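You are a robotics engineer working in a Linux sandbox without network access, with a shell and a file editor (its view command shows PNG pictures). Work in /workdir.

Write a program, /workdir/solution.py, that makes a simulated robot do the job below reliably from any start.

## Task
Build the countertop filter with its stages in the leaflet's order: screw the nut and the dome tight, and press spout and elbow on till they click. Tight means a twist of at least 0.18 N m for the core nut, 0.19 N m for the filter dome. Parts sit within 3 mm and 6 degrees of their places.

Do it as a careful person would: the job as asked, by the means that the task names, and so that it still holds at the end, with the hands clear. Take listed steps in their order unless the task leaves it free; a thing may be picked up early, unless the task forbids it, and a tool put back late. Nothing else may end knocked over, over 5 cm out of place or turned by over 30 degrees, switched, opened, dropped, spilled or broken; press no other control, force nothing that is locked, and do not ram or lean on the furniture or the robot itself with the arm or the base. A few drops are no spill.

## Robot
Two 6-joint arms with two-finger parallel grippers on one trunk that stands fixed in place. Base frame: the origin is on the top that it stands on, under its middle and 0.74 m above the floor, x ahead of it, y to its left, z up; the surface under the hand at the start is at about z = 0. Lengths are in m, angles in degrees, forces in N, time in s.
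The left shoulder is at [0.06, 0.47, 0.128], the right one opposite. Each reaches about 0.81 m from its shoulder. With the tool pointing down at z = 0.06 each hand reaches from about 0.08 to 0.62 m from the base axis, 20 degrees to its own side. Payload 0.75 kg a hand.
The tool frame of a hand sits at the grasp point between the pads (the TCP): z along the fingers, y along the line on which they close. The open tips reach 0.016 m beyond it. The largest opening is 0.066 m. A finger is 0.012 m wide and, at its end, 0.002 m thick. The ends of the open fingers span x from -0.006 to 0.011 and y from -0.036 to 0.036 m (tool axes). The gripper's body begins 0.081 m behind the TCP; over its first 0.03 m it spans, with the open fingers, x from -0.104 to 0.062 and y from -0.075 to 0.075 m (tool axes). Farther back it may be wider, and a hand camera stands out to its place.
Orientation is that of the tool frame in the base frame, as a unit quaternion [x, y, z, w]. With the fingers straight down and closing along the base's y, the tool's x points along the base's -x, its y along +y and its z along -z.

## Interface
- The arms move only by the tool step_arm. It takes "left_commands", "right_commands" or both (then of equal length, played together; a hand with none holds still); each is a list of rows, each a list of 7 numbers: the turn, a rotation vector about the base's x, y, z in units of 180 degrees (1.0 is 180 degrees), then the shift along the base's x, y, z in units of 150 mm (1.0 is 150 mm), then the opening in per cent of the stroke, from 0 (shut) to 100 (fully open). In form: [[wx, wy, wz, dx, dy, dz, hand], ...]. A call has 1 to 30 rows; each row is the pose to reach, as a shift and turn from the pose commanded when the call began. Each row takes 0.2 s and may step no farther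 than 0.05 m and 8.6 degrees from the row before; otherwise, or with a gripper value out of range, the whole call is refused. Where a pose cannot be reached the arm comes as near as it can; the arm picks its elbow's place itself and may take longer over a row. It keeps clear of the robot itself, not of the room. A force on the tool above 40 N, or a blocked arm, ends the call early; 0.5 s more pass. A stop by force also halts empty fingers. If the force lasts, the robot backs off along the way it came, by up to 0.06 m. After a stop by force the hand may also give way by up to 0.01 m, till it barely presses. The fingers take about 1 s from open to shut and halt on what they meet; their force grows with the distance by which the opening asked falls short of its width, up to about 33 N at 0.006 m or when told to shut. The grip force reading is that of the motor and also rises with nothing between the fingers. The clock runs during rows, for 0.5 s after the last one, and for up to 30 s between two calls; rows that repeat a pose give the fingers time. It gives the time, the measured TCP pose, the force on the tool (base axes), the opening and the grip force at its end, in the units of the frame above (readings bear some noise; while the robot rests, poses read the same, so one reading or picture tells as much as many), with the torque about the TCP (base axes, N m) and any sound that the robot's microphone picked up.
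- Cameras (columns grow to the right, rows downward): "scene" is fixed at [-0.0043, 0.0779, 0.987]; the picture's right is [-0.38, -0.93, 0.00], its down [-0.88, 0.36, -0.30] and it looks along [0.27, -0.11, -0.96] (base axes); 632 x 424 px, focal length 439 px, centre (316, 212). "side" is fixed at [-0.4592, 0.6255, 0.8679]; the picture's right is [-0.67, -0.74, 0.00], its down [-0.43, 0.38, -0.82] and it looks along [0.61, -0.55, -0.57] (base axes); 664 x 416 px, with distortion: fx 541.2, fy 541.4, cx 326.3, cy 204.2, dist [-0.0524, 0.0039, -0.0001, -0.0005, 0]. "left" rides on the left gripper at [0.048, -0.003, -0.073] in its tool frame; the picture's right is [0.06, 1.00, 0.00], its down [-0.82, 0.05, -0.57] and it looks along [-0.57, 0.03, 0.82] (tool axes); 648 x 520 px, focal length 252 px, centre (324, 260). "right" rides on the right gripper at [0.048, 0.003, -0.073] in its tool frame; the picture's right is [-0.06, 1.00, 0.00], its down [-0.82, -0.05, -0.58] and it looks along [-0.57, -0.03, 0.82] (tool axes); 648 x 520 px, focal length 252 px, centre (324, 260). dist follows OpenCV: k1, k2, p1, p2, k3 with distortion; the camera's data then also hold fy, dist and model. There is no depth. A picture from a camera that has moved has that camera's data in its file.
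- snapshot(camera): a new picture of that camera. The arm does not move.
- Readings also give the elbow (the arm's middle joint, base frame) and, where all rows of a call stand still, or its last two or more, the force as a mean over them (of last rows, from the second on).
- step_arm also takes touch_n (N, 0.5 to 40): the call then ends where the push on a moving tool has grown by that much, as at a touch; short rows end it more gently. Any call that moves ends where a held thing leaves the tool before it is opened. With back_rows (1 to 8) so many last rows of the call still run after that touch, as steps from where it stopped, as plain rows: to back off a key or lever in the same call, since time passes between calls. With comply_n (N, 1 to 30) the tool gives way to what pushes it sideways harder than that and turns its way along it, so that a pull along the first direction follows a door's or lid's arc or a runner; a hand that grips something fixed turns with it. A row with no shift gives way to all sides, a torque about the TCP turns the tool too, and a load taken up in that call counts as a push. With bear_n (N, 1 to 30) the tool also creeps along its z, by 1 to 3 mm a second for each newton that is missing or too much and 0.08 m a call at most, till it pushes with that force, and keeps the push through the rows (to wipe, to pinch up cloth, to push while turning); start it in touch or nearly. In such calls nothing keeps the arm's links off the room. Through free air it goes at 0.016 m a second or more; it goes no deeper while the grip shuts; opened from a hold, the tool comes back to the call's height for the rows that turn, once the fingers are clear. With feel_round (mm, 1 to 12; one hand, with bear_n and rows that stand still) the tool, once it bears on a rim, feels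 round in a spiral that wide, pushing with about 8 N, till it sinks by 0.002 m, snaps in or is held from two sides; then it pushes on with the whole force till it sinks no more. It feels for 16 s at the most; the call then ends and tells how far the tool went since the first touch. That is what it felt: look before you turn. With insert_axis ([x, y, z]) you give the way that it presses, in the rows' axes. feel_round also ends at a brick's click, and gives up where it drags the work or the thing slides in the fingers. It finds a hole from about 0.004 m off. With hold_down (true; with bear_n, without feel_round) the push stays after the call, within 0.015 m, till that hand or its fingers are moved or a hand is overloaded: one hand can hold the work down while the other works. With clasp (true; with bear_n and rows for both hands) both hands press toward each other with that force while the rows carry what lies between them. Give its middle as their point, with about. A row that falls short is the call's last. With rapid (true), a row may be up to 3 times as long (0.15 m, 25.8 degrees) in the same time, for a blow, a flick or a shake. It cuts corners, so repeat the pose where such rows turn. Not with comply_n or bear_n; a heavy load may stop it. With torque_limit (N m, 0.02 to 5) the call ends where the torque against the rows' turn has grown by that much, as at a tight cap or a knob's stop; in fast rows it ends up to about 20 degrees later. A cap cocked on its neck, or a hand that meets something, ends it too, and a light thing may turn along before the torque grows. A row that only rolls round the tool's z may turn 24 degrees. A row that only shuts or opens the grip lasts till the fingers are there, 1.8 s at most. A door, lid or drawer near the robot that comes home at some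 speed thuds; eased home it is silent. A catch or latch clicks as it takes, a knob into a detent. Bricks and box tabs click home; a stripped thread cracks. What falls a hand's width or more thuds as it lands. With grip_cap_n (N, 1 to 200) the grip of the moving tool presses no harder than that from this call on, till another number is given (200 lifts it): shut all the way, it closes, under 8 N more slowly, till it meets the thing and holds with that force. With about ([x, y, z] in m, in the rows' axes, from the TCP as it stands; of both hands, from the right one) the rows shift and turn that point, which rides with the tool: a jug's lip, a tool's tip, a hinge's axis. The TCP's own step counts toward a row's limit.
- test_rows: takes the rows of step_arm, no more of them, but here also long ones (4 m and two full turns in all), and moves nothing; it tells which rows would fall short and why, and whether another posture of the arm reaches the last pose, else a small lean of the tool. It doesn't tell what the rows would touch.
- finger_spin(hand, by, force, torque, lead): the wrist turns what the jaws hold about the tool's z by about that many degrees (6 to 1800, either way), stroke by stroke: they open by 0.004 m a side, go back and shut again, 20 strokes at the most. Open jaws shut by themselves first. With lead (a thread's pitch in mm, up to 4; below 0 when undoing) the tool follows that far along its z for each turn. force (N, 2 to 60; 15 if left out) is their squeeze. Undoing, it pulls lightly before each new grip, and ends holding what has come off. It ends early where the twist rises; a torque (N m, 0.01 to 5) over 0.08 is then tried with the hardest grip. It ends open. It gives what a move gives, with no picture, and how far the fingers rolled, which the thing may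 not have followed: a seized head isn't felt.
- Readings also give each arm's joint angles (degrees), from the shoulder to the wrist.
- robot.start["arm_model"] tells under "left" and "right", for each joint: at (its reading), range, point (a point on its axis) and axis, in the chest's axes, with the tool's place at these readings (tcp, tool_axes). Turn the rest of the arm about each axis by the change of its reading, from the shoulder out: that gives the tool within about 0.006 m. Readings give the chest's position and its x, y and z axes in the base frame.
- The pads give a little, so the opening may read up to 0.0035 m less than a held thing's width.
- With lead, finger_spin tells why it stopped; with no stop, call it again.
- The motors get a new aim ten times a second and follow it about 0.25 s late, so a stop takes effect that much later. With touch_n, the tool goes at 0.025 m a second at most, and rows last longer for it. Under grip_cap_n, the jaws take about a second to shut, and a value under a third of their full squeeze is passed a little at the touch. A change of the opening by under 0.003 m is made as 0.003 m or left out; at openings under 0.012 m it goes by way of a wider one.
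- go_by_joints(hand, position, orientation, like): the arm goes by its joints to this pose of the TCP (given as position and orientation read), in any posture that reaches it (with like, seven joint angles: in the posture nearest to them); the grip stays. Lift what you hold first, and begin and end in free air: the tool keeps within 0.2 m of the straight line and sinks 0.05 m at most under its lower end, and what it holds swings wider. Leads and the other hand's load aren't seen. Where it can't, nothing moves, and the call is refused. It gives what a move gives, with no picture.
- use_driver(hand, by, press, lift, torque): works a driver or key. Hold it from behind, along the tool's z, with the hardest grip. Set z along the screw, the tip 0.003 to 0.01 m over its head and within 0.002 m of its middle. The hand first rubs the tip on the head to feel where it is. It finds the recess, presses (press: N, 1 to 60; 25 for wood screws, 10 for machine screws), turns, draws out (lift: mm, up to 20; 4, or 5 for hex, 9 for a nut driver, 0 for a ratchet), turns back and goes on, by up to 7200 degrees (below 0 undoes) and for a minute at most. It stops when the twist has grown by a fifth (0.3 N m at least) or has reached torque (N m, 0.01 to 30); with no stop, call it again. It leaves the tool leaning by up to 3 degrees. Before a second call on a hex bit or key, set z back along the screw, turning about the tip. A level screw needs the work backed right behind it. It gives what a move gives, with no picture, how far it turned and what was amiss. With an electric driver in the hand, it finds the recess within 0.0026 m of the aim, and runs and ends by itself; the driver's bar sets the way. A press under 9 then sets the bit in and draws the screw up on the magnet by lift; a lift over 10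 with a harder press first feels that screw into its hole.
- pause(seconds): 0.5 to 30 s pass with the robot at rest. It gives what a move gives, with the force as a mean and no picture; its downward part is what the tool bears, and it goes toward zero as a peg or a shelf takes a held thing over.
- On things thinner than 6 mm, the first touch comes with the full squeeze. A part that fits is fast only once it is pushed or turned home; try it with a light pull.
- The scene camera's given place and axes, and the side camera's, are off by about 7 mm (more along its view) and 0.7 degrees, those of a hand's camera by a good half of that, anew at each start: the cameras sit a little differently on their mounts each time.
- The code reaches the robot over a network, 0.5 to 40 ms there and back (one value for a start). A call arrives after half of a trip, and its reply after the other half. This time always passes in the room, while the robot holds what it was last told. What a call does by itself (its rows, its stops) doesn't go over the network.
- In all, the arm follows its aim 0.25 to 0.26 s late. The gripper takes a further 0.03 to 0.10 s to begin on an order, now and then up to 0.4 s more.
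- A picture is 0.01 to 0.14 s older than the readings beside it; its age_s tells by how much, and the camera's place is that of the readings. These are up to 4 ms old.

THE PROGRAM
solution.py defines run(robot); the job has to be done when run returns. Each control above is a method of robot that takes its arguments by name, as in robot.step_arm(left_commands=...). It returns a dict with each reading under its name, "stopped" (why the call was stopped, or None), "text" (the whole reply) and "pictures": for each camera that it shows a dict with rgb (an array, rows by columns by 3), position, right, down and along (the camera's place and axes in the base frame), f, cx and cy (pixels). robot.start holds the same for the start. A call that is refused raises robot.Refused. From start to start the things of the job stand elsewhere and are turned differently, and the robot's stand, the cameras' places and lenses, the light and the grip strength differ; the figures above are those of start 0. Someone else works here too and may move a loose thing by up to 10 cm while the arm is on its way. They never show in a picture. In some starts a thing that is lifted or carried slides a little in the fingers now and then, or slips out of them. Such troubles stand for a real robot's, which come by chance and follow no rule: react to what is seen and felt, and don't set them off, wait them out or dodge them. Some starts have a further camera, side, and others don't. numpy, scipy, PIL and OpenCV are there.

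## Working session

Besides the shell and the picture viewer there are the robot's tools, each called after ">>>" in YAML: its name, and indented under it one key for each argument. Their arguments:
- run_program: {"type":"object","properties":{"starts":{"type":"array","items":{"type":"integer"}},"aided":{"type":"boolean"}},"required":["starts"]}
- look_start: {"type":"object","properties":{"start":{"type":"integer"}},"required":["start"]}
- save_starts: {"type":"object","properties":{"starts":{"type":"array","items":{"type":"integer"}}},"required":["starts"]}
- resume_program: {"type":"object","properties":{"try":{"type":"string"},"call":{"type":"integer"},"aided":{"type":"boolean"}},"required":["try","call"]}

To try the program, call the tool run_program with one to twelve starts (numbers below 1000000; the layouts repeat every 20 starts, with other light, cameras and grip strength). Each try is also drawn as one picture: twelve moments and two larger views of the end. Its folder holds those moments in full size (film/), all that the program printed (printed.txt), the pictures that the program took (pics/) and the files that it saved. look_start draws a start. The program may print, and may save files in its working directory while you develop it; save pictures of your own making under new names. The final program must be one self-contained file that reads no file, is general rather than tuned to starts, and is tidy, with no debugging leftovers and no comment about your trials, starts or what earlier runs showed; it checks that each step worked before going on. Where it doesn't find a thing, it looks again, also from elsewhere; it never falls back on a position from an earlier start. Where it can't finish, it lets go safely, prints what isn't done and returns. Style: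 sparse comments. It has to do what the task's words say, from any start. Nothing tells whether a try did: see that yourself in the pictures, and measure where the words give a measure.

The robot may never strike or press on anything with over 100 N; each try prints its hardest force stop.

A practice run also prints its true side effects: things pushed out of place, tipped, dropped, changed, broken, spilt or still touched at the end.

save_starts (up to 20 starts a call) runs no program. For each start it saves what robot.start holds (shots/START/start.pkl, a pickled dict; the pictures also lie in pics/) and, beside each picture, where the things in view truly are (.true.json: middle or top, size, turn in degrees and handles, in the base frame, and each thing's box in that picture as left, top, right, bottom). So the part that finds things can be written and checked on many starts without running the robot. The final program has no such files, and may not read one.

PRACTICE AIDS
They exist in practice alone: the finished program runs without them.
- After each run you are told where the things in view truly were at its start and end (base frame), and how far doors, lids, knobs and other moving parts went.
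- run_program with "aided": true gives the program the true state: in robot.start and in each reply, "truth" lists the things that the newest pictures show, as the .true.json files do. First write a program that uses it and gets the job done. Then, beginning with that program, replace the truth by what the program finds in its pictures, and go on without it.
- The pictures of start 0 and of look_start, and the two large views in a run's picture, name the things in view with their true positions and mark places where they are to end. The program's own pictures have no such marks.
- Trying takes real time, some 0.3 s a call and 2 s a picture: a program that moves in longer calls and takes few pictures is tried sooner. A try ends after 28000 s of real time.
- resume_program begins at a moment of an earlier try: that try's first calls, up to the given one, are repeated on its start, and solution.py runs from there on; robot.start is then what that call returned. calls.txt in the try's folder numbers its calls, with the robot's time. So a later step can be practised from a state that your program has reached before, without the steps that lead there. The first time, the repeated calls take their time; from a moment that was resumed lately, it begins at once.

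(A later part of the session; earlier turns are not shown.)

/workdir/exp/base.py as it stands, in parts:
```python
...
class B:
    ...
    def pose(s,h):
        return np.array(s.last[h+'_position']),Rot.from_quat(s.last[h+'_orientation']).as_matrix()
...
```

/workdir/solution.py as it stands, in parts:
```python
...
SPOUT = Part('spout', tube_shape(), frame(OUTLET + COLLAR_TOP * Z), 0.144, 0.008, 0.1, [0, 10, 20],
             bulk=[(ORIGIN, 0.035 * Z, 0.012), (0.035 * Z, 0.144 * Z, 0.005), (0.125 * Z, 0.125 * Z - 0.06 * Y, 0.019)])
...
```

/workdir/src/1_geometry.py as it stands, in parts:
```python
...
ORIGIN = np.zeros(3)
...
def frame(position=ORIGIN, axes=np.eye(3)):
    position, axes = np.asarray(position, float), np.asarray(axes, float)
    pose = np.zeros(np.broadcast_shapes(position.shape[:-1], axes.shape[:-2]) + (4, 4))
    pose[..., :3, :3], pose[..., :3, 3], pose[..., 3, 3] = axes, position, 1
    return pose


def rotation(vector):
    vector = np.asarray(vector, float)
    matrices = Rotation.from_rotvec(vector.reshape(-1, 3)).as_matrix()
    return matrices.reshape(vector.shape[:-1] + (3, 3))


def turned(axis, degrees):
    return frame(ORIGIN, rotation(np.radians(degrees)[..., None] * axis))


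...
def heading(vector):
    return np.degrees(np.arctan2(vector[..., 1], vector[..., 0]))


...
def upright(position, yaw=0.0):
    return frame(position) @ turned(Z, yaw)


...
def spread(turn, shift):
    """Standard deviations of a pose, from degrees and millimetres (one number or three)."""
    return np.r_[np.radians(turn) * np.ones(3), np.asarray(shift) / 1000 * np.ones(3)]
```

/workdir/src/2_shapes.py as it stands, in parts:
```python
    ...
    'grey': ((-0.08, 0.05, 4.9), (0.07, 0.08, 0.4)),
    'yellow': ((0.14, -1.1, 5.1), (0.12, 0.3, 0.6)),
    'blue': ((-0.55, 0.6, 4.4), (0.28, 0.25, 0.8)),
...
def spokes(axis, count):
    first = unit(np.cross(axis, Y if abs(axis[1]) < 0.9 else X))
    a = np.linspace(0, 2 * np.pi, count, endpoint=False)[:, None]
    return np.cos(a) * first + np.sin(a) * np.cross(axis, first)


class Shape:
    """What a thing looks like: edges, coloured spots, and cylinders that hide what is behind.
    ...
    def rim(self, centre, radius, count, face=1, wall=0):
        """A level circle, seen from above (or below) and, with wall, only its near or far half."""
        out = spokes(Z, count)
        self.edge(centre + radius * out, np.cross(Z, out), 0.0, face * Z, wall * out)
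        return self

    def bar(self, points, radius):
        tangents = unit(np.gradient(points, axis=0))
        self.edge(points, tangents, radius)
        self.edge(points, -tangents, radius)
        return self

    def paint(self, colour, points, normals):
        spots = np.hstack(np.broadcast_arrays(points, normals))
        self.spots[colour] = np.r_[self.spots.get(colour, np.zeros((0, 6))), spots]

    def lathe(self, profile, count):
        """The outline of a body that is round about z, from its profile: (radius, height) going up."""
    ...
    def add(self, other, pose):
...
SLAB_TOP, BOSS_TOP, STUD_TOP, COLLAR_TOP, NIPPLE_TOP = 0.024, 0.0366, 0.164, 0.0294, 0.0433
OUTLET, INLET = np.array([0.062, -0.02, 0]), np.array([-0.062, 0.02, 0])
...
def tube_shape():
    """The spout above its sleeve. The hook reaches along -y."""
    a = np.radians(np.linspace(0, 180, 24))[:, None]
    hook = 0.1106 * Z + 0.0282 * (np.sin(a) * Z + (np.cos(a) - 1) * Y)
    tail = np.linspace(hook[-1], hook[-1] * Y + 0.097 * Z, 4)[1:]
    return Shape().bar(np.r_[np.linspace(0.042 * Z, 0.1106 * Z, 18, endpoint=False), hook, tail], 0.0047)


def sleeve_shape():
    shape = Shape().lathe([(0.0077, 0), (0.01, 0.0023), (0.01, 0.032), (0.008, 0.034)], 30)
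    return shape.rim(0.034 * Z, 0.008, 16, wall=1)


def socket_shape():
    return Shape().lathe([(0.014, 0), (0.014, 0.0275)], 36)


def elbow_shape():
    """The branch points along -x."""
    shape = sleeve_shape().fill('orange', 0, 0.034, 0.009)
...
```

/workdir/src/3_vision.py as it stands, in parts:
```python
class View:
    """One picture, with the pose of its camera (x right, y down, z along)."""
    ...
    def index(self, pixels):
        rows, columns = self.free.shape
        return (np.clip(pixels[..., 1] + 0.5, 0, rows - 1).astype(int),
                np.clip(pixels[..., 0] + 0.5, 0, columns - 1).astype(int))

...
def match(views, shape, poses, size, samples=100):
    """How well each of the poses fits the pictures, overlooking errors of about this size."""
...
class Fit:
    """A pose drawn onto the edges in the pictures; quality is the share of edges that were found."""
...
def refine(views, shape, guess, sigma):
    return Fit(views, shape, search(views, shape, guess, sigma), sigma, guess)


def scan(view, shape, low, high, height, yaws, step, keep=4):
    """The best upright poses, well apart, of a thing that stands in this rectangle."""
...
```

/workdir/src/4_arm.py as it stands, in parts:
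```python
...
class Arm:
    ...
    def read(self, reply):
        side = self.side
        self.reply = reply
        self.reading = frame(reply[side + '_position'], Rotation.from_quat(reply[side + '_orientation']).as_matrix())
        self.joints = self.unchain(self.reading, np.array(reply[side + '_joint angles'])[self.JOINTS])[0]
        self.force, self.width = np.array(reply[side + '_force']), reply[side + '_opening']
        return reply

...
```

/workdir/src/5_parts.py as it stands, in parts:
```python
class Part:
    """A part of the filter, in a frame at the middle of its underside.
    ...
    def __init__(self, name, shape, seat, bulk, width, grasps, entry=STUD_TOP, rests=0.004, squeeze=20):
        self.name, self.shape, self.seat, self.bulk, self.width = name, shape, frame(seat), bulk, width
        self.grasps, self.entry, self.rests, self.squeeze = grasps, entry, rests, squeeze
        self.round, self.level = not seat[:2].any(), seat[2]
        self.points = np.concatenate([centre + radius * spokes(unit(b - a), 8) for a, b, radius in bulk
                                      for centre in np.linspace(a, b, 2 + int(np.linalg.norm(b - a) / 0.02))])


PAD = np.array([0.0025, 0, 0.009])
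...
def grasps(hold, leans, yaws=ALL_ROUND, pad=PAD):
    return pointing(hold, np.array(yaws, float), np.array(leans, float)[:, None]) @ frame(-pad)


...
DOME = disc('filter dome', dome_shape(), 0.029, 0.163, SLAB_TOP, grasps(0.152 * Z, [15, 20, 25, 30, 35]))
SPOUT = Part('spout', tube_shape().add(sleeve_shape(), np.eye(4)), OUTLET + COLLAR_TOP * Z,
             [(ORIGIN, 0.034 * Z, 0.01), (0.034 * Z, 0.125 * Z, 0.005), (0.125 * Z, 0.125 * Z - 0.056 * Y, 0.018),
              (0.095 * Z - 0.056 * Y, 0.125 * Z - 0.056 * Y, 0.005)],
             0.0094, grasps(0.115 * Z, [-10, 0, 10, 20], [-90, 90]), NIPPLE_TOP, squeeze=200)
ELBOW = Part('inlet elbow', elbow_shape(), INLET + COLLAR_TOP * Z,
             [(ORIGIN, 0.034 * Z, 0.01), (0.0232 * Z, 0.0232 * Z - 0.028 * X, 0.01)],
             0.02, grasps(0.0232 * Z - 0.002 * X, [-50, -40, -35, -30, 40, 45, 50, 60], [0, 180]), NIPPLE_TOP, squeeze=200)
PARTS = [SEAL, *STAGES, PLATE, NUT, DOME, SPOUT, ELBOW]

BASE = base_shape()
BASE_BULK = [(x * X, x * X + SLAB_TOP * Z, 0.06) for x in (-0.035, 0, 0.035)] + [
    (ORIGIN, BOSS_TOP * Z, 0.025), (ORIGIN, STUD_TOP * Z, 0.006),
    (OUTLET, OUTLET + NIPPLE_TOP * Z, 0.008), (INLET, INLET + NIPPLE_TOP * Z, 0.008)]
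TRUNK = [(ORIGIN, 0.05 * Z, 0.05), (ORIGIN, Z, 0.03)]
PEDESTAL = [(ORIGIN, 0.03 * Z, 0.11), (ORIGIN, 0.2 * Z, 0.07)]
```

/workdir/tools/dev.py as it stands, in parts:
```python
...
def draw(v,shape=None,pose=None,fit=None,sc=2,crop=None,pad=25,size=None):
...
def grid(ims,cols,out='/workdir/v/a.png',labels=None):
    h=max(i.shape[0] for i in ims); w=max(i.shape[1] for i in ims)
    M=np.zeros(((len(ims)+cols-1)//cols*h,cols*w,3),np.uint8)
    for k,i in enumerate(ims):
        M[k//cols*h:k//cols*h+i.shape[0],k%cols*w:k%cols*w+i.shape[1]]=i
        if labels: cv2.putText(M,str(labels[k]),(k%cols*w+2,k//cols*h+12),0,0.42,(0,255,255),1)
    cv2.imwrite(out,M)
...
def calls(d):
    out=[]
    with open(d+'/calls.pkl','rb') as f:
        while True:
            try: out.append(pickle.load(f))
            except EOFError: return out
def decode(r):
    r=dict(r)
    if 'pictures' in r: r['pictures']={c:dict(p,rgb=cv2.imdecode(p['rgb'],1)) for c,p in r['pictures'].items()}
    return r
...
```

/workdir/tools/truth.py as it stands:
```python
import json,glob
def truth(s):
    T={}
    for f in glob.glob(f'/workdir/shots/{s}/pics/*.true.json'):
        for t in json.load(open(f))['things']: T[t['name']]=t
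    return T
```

```bash
cd /workdir; python3 - <<'E'
p='src/5_parts.py'; s=open(p).read()
s=s.replace('''        self.round, self.level = not seat[:2].any(), seat[2]
''','''        self.round, self.level, self.drawbacks = not seat[:2].any(), seat[2], 0
''')
s=s.replace('''np.linalg.norm(b - a) / 0.02))])
''','''np.linalg.norm(b - a) / 0.02))])
        self.height = self.points[:, 2].max()
''')
a=s.index("SPOUT = Part("); b=s.index("PARTS = ")
s=s[:a]+'''SPOUT = Part('spout', tube_shape().add(sleeve_shape(), np.eye(4)), OUTLET + COLLAR_TOP * Z,
             [(ORIGIN, 0.034 * Z, 0.01), *tube_shape().solids], 0.0094,
             grasps(0.11 * Z, [-30, -20, -10, 0, 10, 20, 30], [-90, 90]), NIPPLE_TOP, squeeze=200)

# The elbow is best held by its sleeve; held by its branch, the hand can also lean sideways.
BRANCH = 0.0232 * Z
BY_SLEEVE = grasps(BRANCH - 0.002 * X, [-50, -40, -35, -30, 40, 45, 50, 60], [0, 180])
BY_BRANCH = np.concatenate([frame(BRANCH - 0.02 * X) @ turned(X, roll) @ grasps(ORIGIN, range(-40, 41, 10), [0, 180])
                            for roll in range(-45, 46, 15)])
ELBOW = Part('inlet elbow', elbow_shape(), INLET + COLLAR_TOP * Z,
             [(ORIGIN, 0.034 * Z, 0.01), (BRANCH, BRANCH - 0.028 * X, 0.01)], 0.0196,
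             np.r_[BY_SLEEVE, BY_BRANCH], NIPPLE_TOP, squeeze=200)
ELBOW.drawbacks = 1.5 * (np.arange(len(ELBOW.grasps)) >= len(BY_SLEEVE))[:, None]
'''+s[b:]
open(p,'w').write(s)
p='src/2_shapes.py'; s=open(p).read()
s=s.replace('''    return Shape().bar(np.r_[np.linspace(0.042 * Z, 0.1106 * Z, 18, endpoint=False), hook, tail], 0.0047)
''','''    line = np.r_[np.linspace(0.038 * Z, 0.1106 * Z, 18, endpoint=False), hook, tail]
    shape, joints = Shape().bar(line, 0.0047), line[[0, 19, 23, 27, 31, 35, 39, -1]]
    shape.solids = [(a, b, 0.0047) for a, b in zip(joints, joints[1:])]
    return shape
''')
s=s.replace('''    return shape.rim(0.034 * Z, 0.008, 16, wall=1)


def socket_shape():
    return Shape().lathe([(0.014, 0), (0.014, 0.0275)], 36)
''','''    return shape.rim(0.034 * Z, 0.008, 16, wall=1)


def socket_shape():
    """The tray's socket with the foot of the spout in it."""
    shape = Shape().lathe([(0.014, 0), (0.014, 0.0275)], 36).bar(np.linspace(0.038 * Z, 0.06 * Z, 6), 0.0047)
    shape.solids = [(ORIGIN, 0.0275 * Z, 0.014)]
    return shape.rim(0.034 * Z, 0.008, 16, wall=1).rim(0.032 * Z, 0.01, 16, wall=1)
''')
open(p,'w').write(s)
E
cat > tools/u4.py <<'E'
exec(open('/workdir/tools/dev.py').read())
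L=calls('runs/013_start0'); V,P=pickle.load(open('runs/013_start0/views.pkl','rb'))
SOCKET=socket_shape(); ST=tube_shape().add(SOCKET,np.eye(4))
ims=[];lab=[]
for n,i,place,free in V:
    if i in (55,57,59,61,63,65,71,46):
        v=View(decode(L[i-34][2])['pictures']['right']); v.place=place; v.free=free
        t=time.time(); c=np.array([0.3,-0.3]); found=scan(v,SOCKET,c-0.16,c+0.16,0.004,[0],0.003,4); t1=time.time()-t
        print(i,[(round(float(s),2),(1000*p[:2,3]).round()) for s,p in found],'%.1f'%t1)
        fits=[]
        for s,p in found[:3]:
            ps=p@turned(Z,np.arange(0,360,6.)); sc=match([v],ST,ps,0.003,200)
            f=refine([v],ST,ps[sc.argmax()],spread((1.5,1.5,6),(2,2,1.5))); fits.append(f)
            print('    q %.2f n %d'%(f.quality,f.count),1000*f.pose[:3,3],np.degrees(f.pose[:2,2]),heading(f.pose[:,0]).round(1),'%.1f'%(time.time()-t))
        f=max(fits,key=lambda f:f.quality*min(f.count,100)); ims.append(draw(v,fit=f,crop='auto',size=400)); lab.append(i)
grid(ims,4,labels=lab)
E
python3 tools/u4.py
```

```text
46 [(0.5, array([ 377., -364.])), (0.49, array([ 455., -322.])), (0.42, array([ 215., -322.])), (0.33, array([ 275., -406.]))] 0.2
    q 0.90 n 167 [ 378.51 -364.18    3.15] [-1.43  0.19] -87.5 0.4
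    q 0.48 n 156 [ 453.41 -319.1     2.92] [-0.15 -0.31] -71.3 0.6
    q 0.26 n 110 [ 215.66 -321.14    4.43] [ 2.54 -1.49] -49.5 0.8
55 [(0.54, array([ 305., -319.])), (0.39, array([ 368., -370.])), (0.37, array([ 398., -175.])), (0.31, array([ 227., -184.]))] 0.2
    q 0.27 n 157 [ 304.24 -320.94    3.67] [-0.88 -0.32] 50.4 0.4
    q 0.51 n 164 [ 368.29 -368.87    3.89] [0.26 1.81] -173.8 0.5
    q 0.40 n 72 [ 396.02 -174.43    3.71] [ 0.75 -0.46] -41.4 0.7
57 [(0.48, array([ 377., -364.])), (0.26, array([ 449., -256.])), (0.26, array([ 335., -229.])), (0.25, array([ 386., -259.]))] 0.2
    q 0.86 n 133 [ 377.03 -363.58    3.22] [-1.23 -0.17] -87.0 0.4
    q 0.36 n 110 [ 448.11 -255.87    3.42] [-0.44  0.14] 114.1 0.5
    q 0.28 n 129 [ 334.76 -228.33    4.64] [ 0.55 -0.59] 112.1 0.7
59 [(0.46, array([ 374., -367.])), (0.34, array([ 212., -250.])), (0.33, array([ 308., -331.])), (0.33, array([ 374., -238.]))] 0.3
    q 0.70 n 161 [ 375.75 -365.48    6.32] [-2.07  1.01] -100.4 0.5
    q 0.22 n 119 [ 210.78 -250.14    4.51] [-0.39  0.43] 71.8 0.6
    q 0.39 n 155 [ 306.68 -330.07    3.9 ] [ 2.22 -0.97] 83.1 0.8
61 [(0.5, array([ 377., -364.])), (0.36, array([ 335., -229.])), (0.32, array([ 380., -226.])), (0.27, array([ 449., -250.]))] 0.2
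    q 0.59 n 163 [ 376.77 -363.82    3.44] [-1.27  0.74] 153.5 0.4
    q 0.23 n 81 [ 335.72 -228.3     5.09] [0.37 0.76] 58.0 0.5
    q 0.33 n 131 [ 379.39 -225.8     3.98] [0.06 0.47] -20.2 0.7
63 [(0.4, array([ 374., -364.])), (0.32, array([ 401., -334.])), (0.28, array([ 386., -403.])), (0.25, array([ 305., -316.]))] 0.2
    q 0.82 n 158 [ 375.95 -363.88    4.13] [-2.21 -0.23] -87.3 0.4
    q 0.48 n 159 [ 398.07 -334.57    3.12] [ 0.6 -2.6] 113.7 0.5
    q 0.24 n 162 [ 384.4  -403.67    3.78] [ 0.34 -0.65] -147.6 0.7
65 [(0.73, array([ 305., -316.])), (0.28, array([ 377., -379.])), (0.26, array([ 362., -247.])), (0.25, array([ 452., -274.]))] 0.2
    q 0.53 n 73 [ 303.92 -315.58    3.8 ] [-0.55  0.93] -63.7 0.4
    q 0.48 n 166 [ 377.93 -379.26    3.91] [-2.28  0.56] 179.3 0.5
    q 0.38 n 163 [ 362.42 -247.49    3.85] [-2.19  0.1 ] -93.6 0.7
71 [(0.28, array([ 452., -238.])), (0.25, array([ 374., -364.])), (0.24, array([ 275., -187.])), (0.24, array([ 368., -277.]))] 0.2
    q 0.31 n 170 [ 451.1  -237.42    3.83] [-0.67 -0.49] -158.5 0.3
    q 0.69 n 118 [ 373.99 -363.37    3.49] [-1.5  -0.68] -88.0 0.5
    q 0.35 n 131 [ 274.68 -184.86    5.33] [0.32 0.88] -153.4 0.6
```

View /workdir/v/a.png

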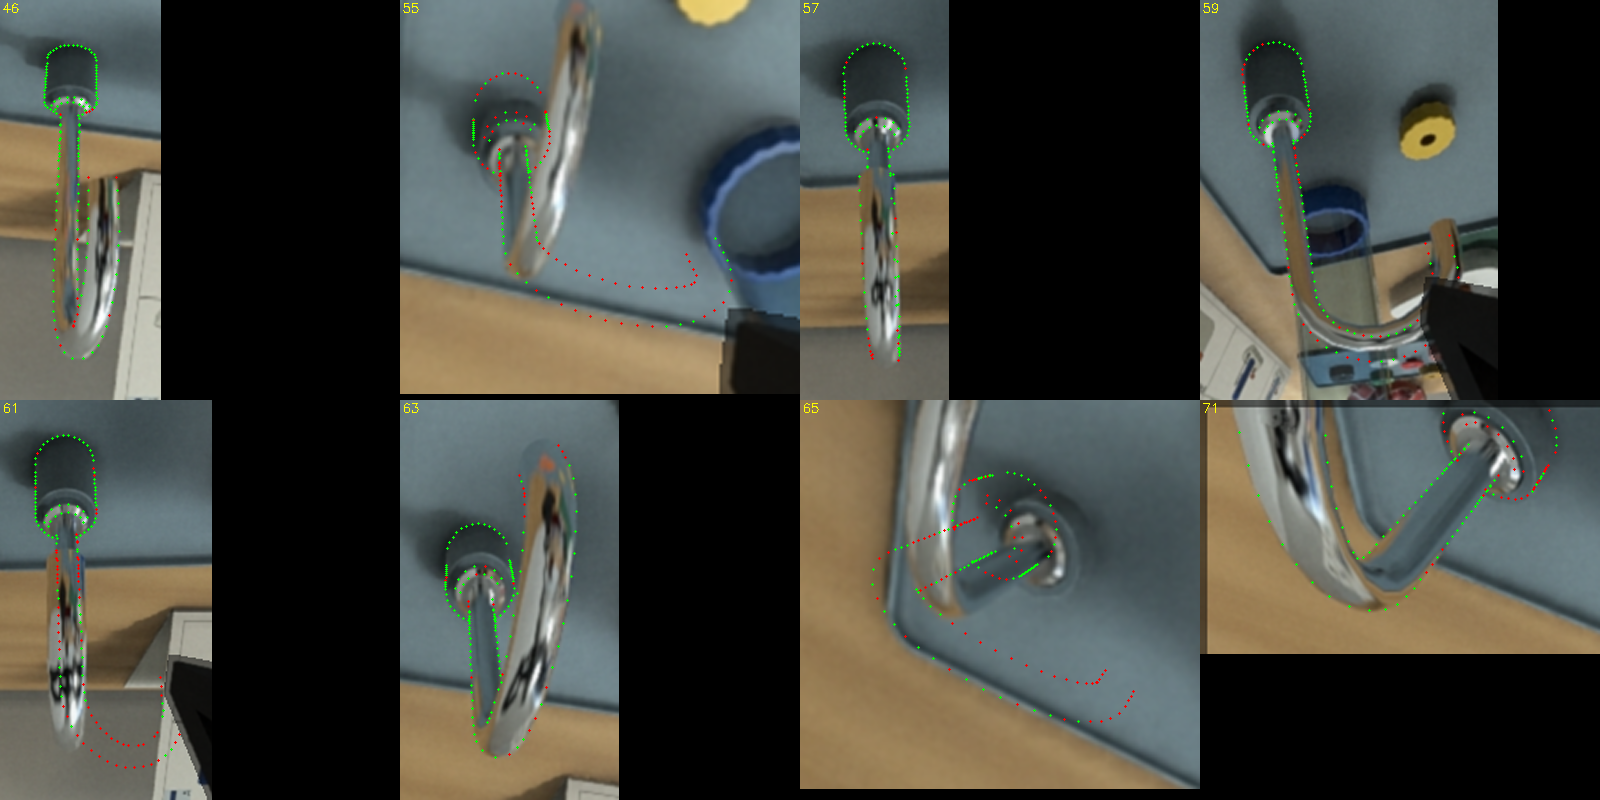

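```bash
cd /workdir; python3 - <<'E'
p='src/2_shapes.py'; s=open(p).read()
s=s.replace("""    'yellow':""","""    'slate': ((-0.17, 0.05, 4.25), (0.1, 0.08, 0.45)),
    'yellow':""")
s=s.replace("""    shape.solids = [(ORIGIN, 0.0275 * Z, 0.014)]
""","""    shape.solids = [(ORIGIN, 0.0275 * Z, 0.014)]
    shape.paint('slate', 0.013 * Z + 0.014 * spokes(Z, 12), spokes(Z, 12))
""")
open(p,'w').write(s)
E
cat > tools/u4.py <<'E'
exec(open('/workdir/tools/dev.py').read())
L=calls('runs/013_start0'); V,P=pickle.load(open('runs/013_start0/views.pkl','rb'))
SOCKET=socket_shape(); ST=tube_shape().add(SOCKET,np.eye(4))
ims=[];lab=[]
def find(v,c):
    feet=[refine([v],SOCKET,p,spread((0.3,0.3,0.01),(3,3,1))) for _,p in scan(v,SOCKET,c-0.16,c+0.16,0.004,[0],0.003,3)]
    print('   feet',[(round(f.quality,2),round(f.colour,2),f.count,(1000*f.pose[:3,3]).round(1)) for f in feet])
    foot=max(feet,key=lambda f:f.quality*f.colour)
    leans=frame(ORIGIN,rotation(np.radians(1.7)*np.r_[[ORIGIN],spokes(Z,10)]))
    poses=(upright(foot.pose[:3,3])@leans[:,None]@turned(Z,np.arange(0,360,3.))).reshape(-1,4,4)
    sc=match([v],SPOUT.shape,poses,0.0015,200)
    fits=[Fit([v],ST,poses[k],spread((1,1,3),1)) for k in np.argsort(-sc)[:8]]
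    return max(fits,key=lambda f:f.quality)
for n,i,place,free in V:
    if i in (36,40,46,55,57,59,61,63,65,67,69,71):
        v=View(decode(L[i-34][2])['pictures']['right']); v.place=place; v.free=free
        t=time.time(); f=find(v,np.array([0.3,-0.3]))
        print(i,'q %.2f n %d'%(f.quality,f.count),1000*f.pose[:3,3],np.degrees(f.pose[:2,2]),heading(f.pose[:,0]).round(1),'%.1f'%(time.time()-t))
        ims.append(draw(v,fit=f,crop='auto',size=330)); lab.append(i)
grid(ims,6,labels=lab)
E
python3 tools/u4.py | sed 's/np.float64//g; s/array//g'
```

```text
   feet [((0.37), (0.74), 79, ([ 367.9, -336.5,    4. ])), ((0.34), (0.39), 86, ([ 178.6, -244.5,    4.1])), ((0.31), (0.66), 81, ([ 377.4, -298.3,    4.1]))]
36 q 0.35 n 95 [ 367.77 -336.39    3.69] [ 1.04 -0.29] -137.7 0.7
   feet [((0.25), (0.57), 83, ([ 214.8, -317.4,    4.2])), ((0.34), (0.48), 50, ([ 205.8, -255.4,    4.1])), ((0.47), (0.6), 55, ([ 433.5, -258.9,    4.5]))]
40 q 0.54 n 120 [ 433.67 -258.4     5.  ] [-1.33 -0.96] -67.2 0.8
   feet [((0.9), (0.77), 86, ([ 377.8, -364.1,    3.5])), ((0.25), (0.56), 85, ([ 215.3, -321.4,    4. ])), ((0.29), (0.54), 83, ([ 255.9, -407.8,    4. ]))]
46 q 0.91 n 170 [ 378.82 -364.12    2.61] [-0.51  0.42] -87.6 0.8
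   feet [((0.52), (0.75), 81, ([ 374.3, -369.9,    4.1])), ((0.4), (0.52), 80, ([ 304.1, -321. ,    4. ])), ((0.39), (0.54), 82, ([ 373.2, -407.1,    4. ]))]
55 q 0.50 n 160 [ 375.08 -370.21    4.3 ] [0.16 2.14] -89.6 0.7
   feet [((0.85), (0.74), 84, ([ 376.7, -363.6,    3.3])), ((0.42), (0.62), 86, ([ 385.8, -258.4,    4. ])), ((0.42), (0.53), 86, ([ 370. , -238.4,    3.8]))]
57 q 0.85 n 130 [ 377.01 -363.59    3.34] [-1.58 -0.17] -87.0 0.7
   feet [((0.65), (0.59), 86, ([ 375.7, -363.8,    4.3])), ((0.31), (0.63), 88, ([ 307.4, -330.7,    4.2])), ((0.63), (0.66), 87, ([ 374.1, -244. ,    4.2]))]
59 q 0.53 n 170 [ 373.85 -244.22    4.15] [1.44 0.17] 19.1 0.7
   feet [((0.77), (0.76), 84, ([ 376.6, -363.7,    3.4])), ((0.46), (0.58), 87, ([ 386.1, -257.5,    4.4])), ((0.42), (0.58), 84, ([ 368.3, -238.9,    4.3]))]
61 q 0.85 n 121 [ 376.75 -363.67    3.46] [-1.22 -0.06] -86.8 0.7
   feet [((0.86), (0.71), 84, ([ 375.8, -363.9,    3.8])), ((0.27), (0.64), 83, ([ 372. , -404.8,    3.8])), ((0.58), (0.39), 84, ([ 390.8, -348.4,    4. ]))]
63 q 0.80 n 151 [ 376.04 -363.91    3.81] [-1.57  0.02] -84.8 0.7
   feet [((0.36), (0.68), 84, ([ 363.5, -245.7,    3.9])), ((0.83), (0.71), 82, ([ 375. , -364.9,    3.9])), ((0.43), (0.71), 83, ([ 374. , -227.3,    4. ]))]
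65 q 0.79 n 147 [ 375.56 -364.71    3.84] [-1.97 -0.14] -83.6 0.8
   feet [((0.51), (0.76), 86, ([ 368.6, -251.7,    4.3])), ((0.48), (0.62), 63, ([ 401. , -377. ,    4.1])), ((0.44), (0.57), 86, ([ 390.1, -262.4,    4. ]))]
67 q 0.47 n 168 [ 369.06 -251.48    4.08] [-1.71 -1.16] 1.0 0.8
   feet [((0.8), (0.8), 87, ([ 376. , -364.7,    3.9])), ((0.34), (0.53), 88, ([ 359.9, -211.8,    3.7])), ((0.45), (0.53), 87, ([ 387.5, -210.5,    3.8]))]
69 q 0.89 n 158 [ 376.59 -364.7     3.73] [-2.34 -0.17] -87.4 0.8
   feet [((0.65), (0.71), 62, ([ 374.6, -364.6,    4. ])), ((0.36), (0.45), 61, ([ 274.9, -190.1,    4. ])), ((0.4), (0.68), 84, ([ 366.1, -242.5,    4.1]))]
71 q 0.74 n 112 [ 374.67 -363.68    3.85] [-0.02 -1.63] -24.4 0.7
```

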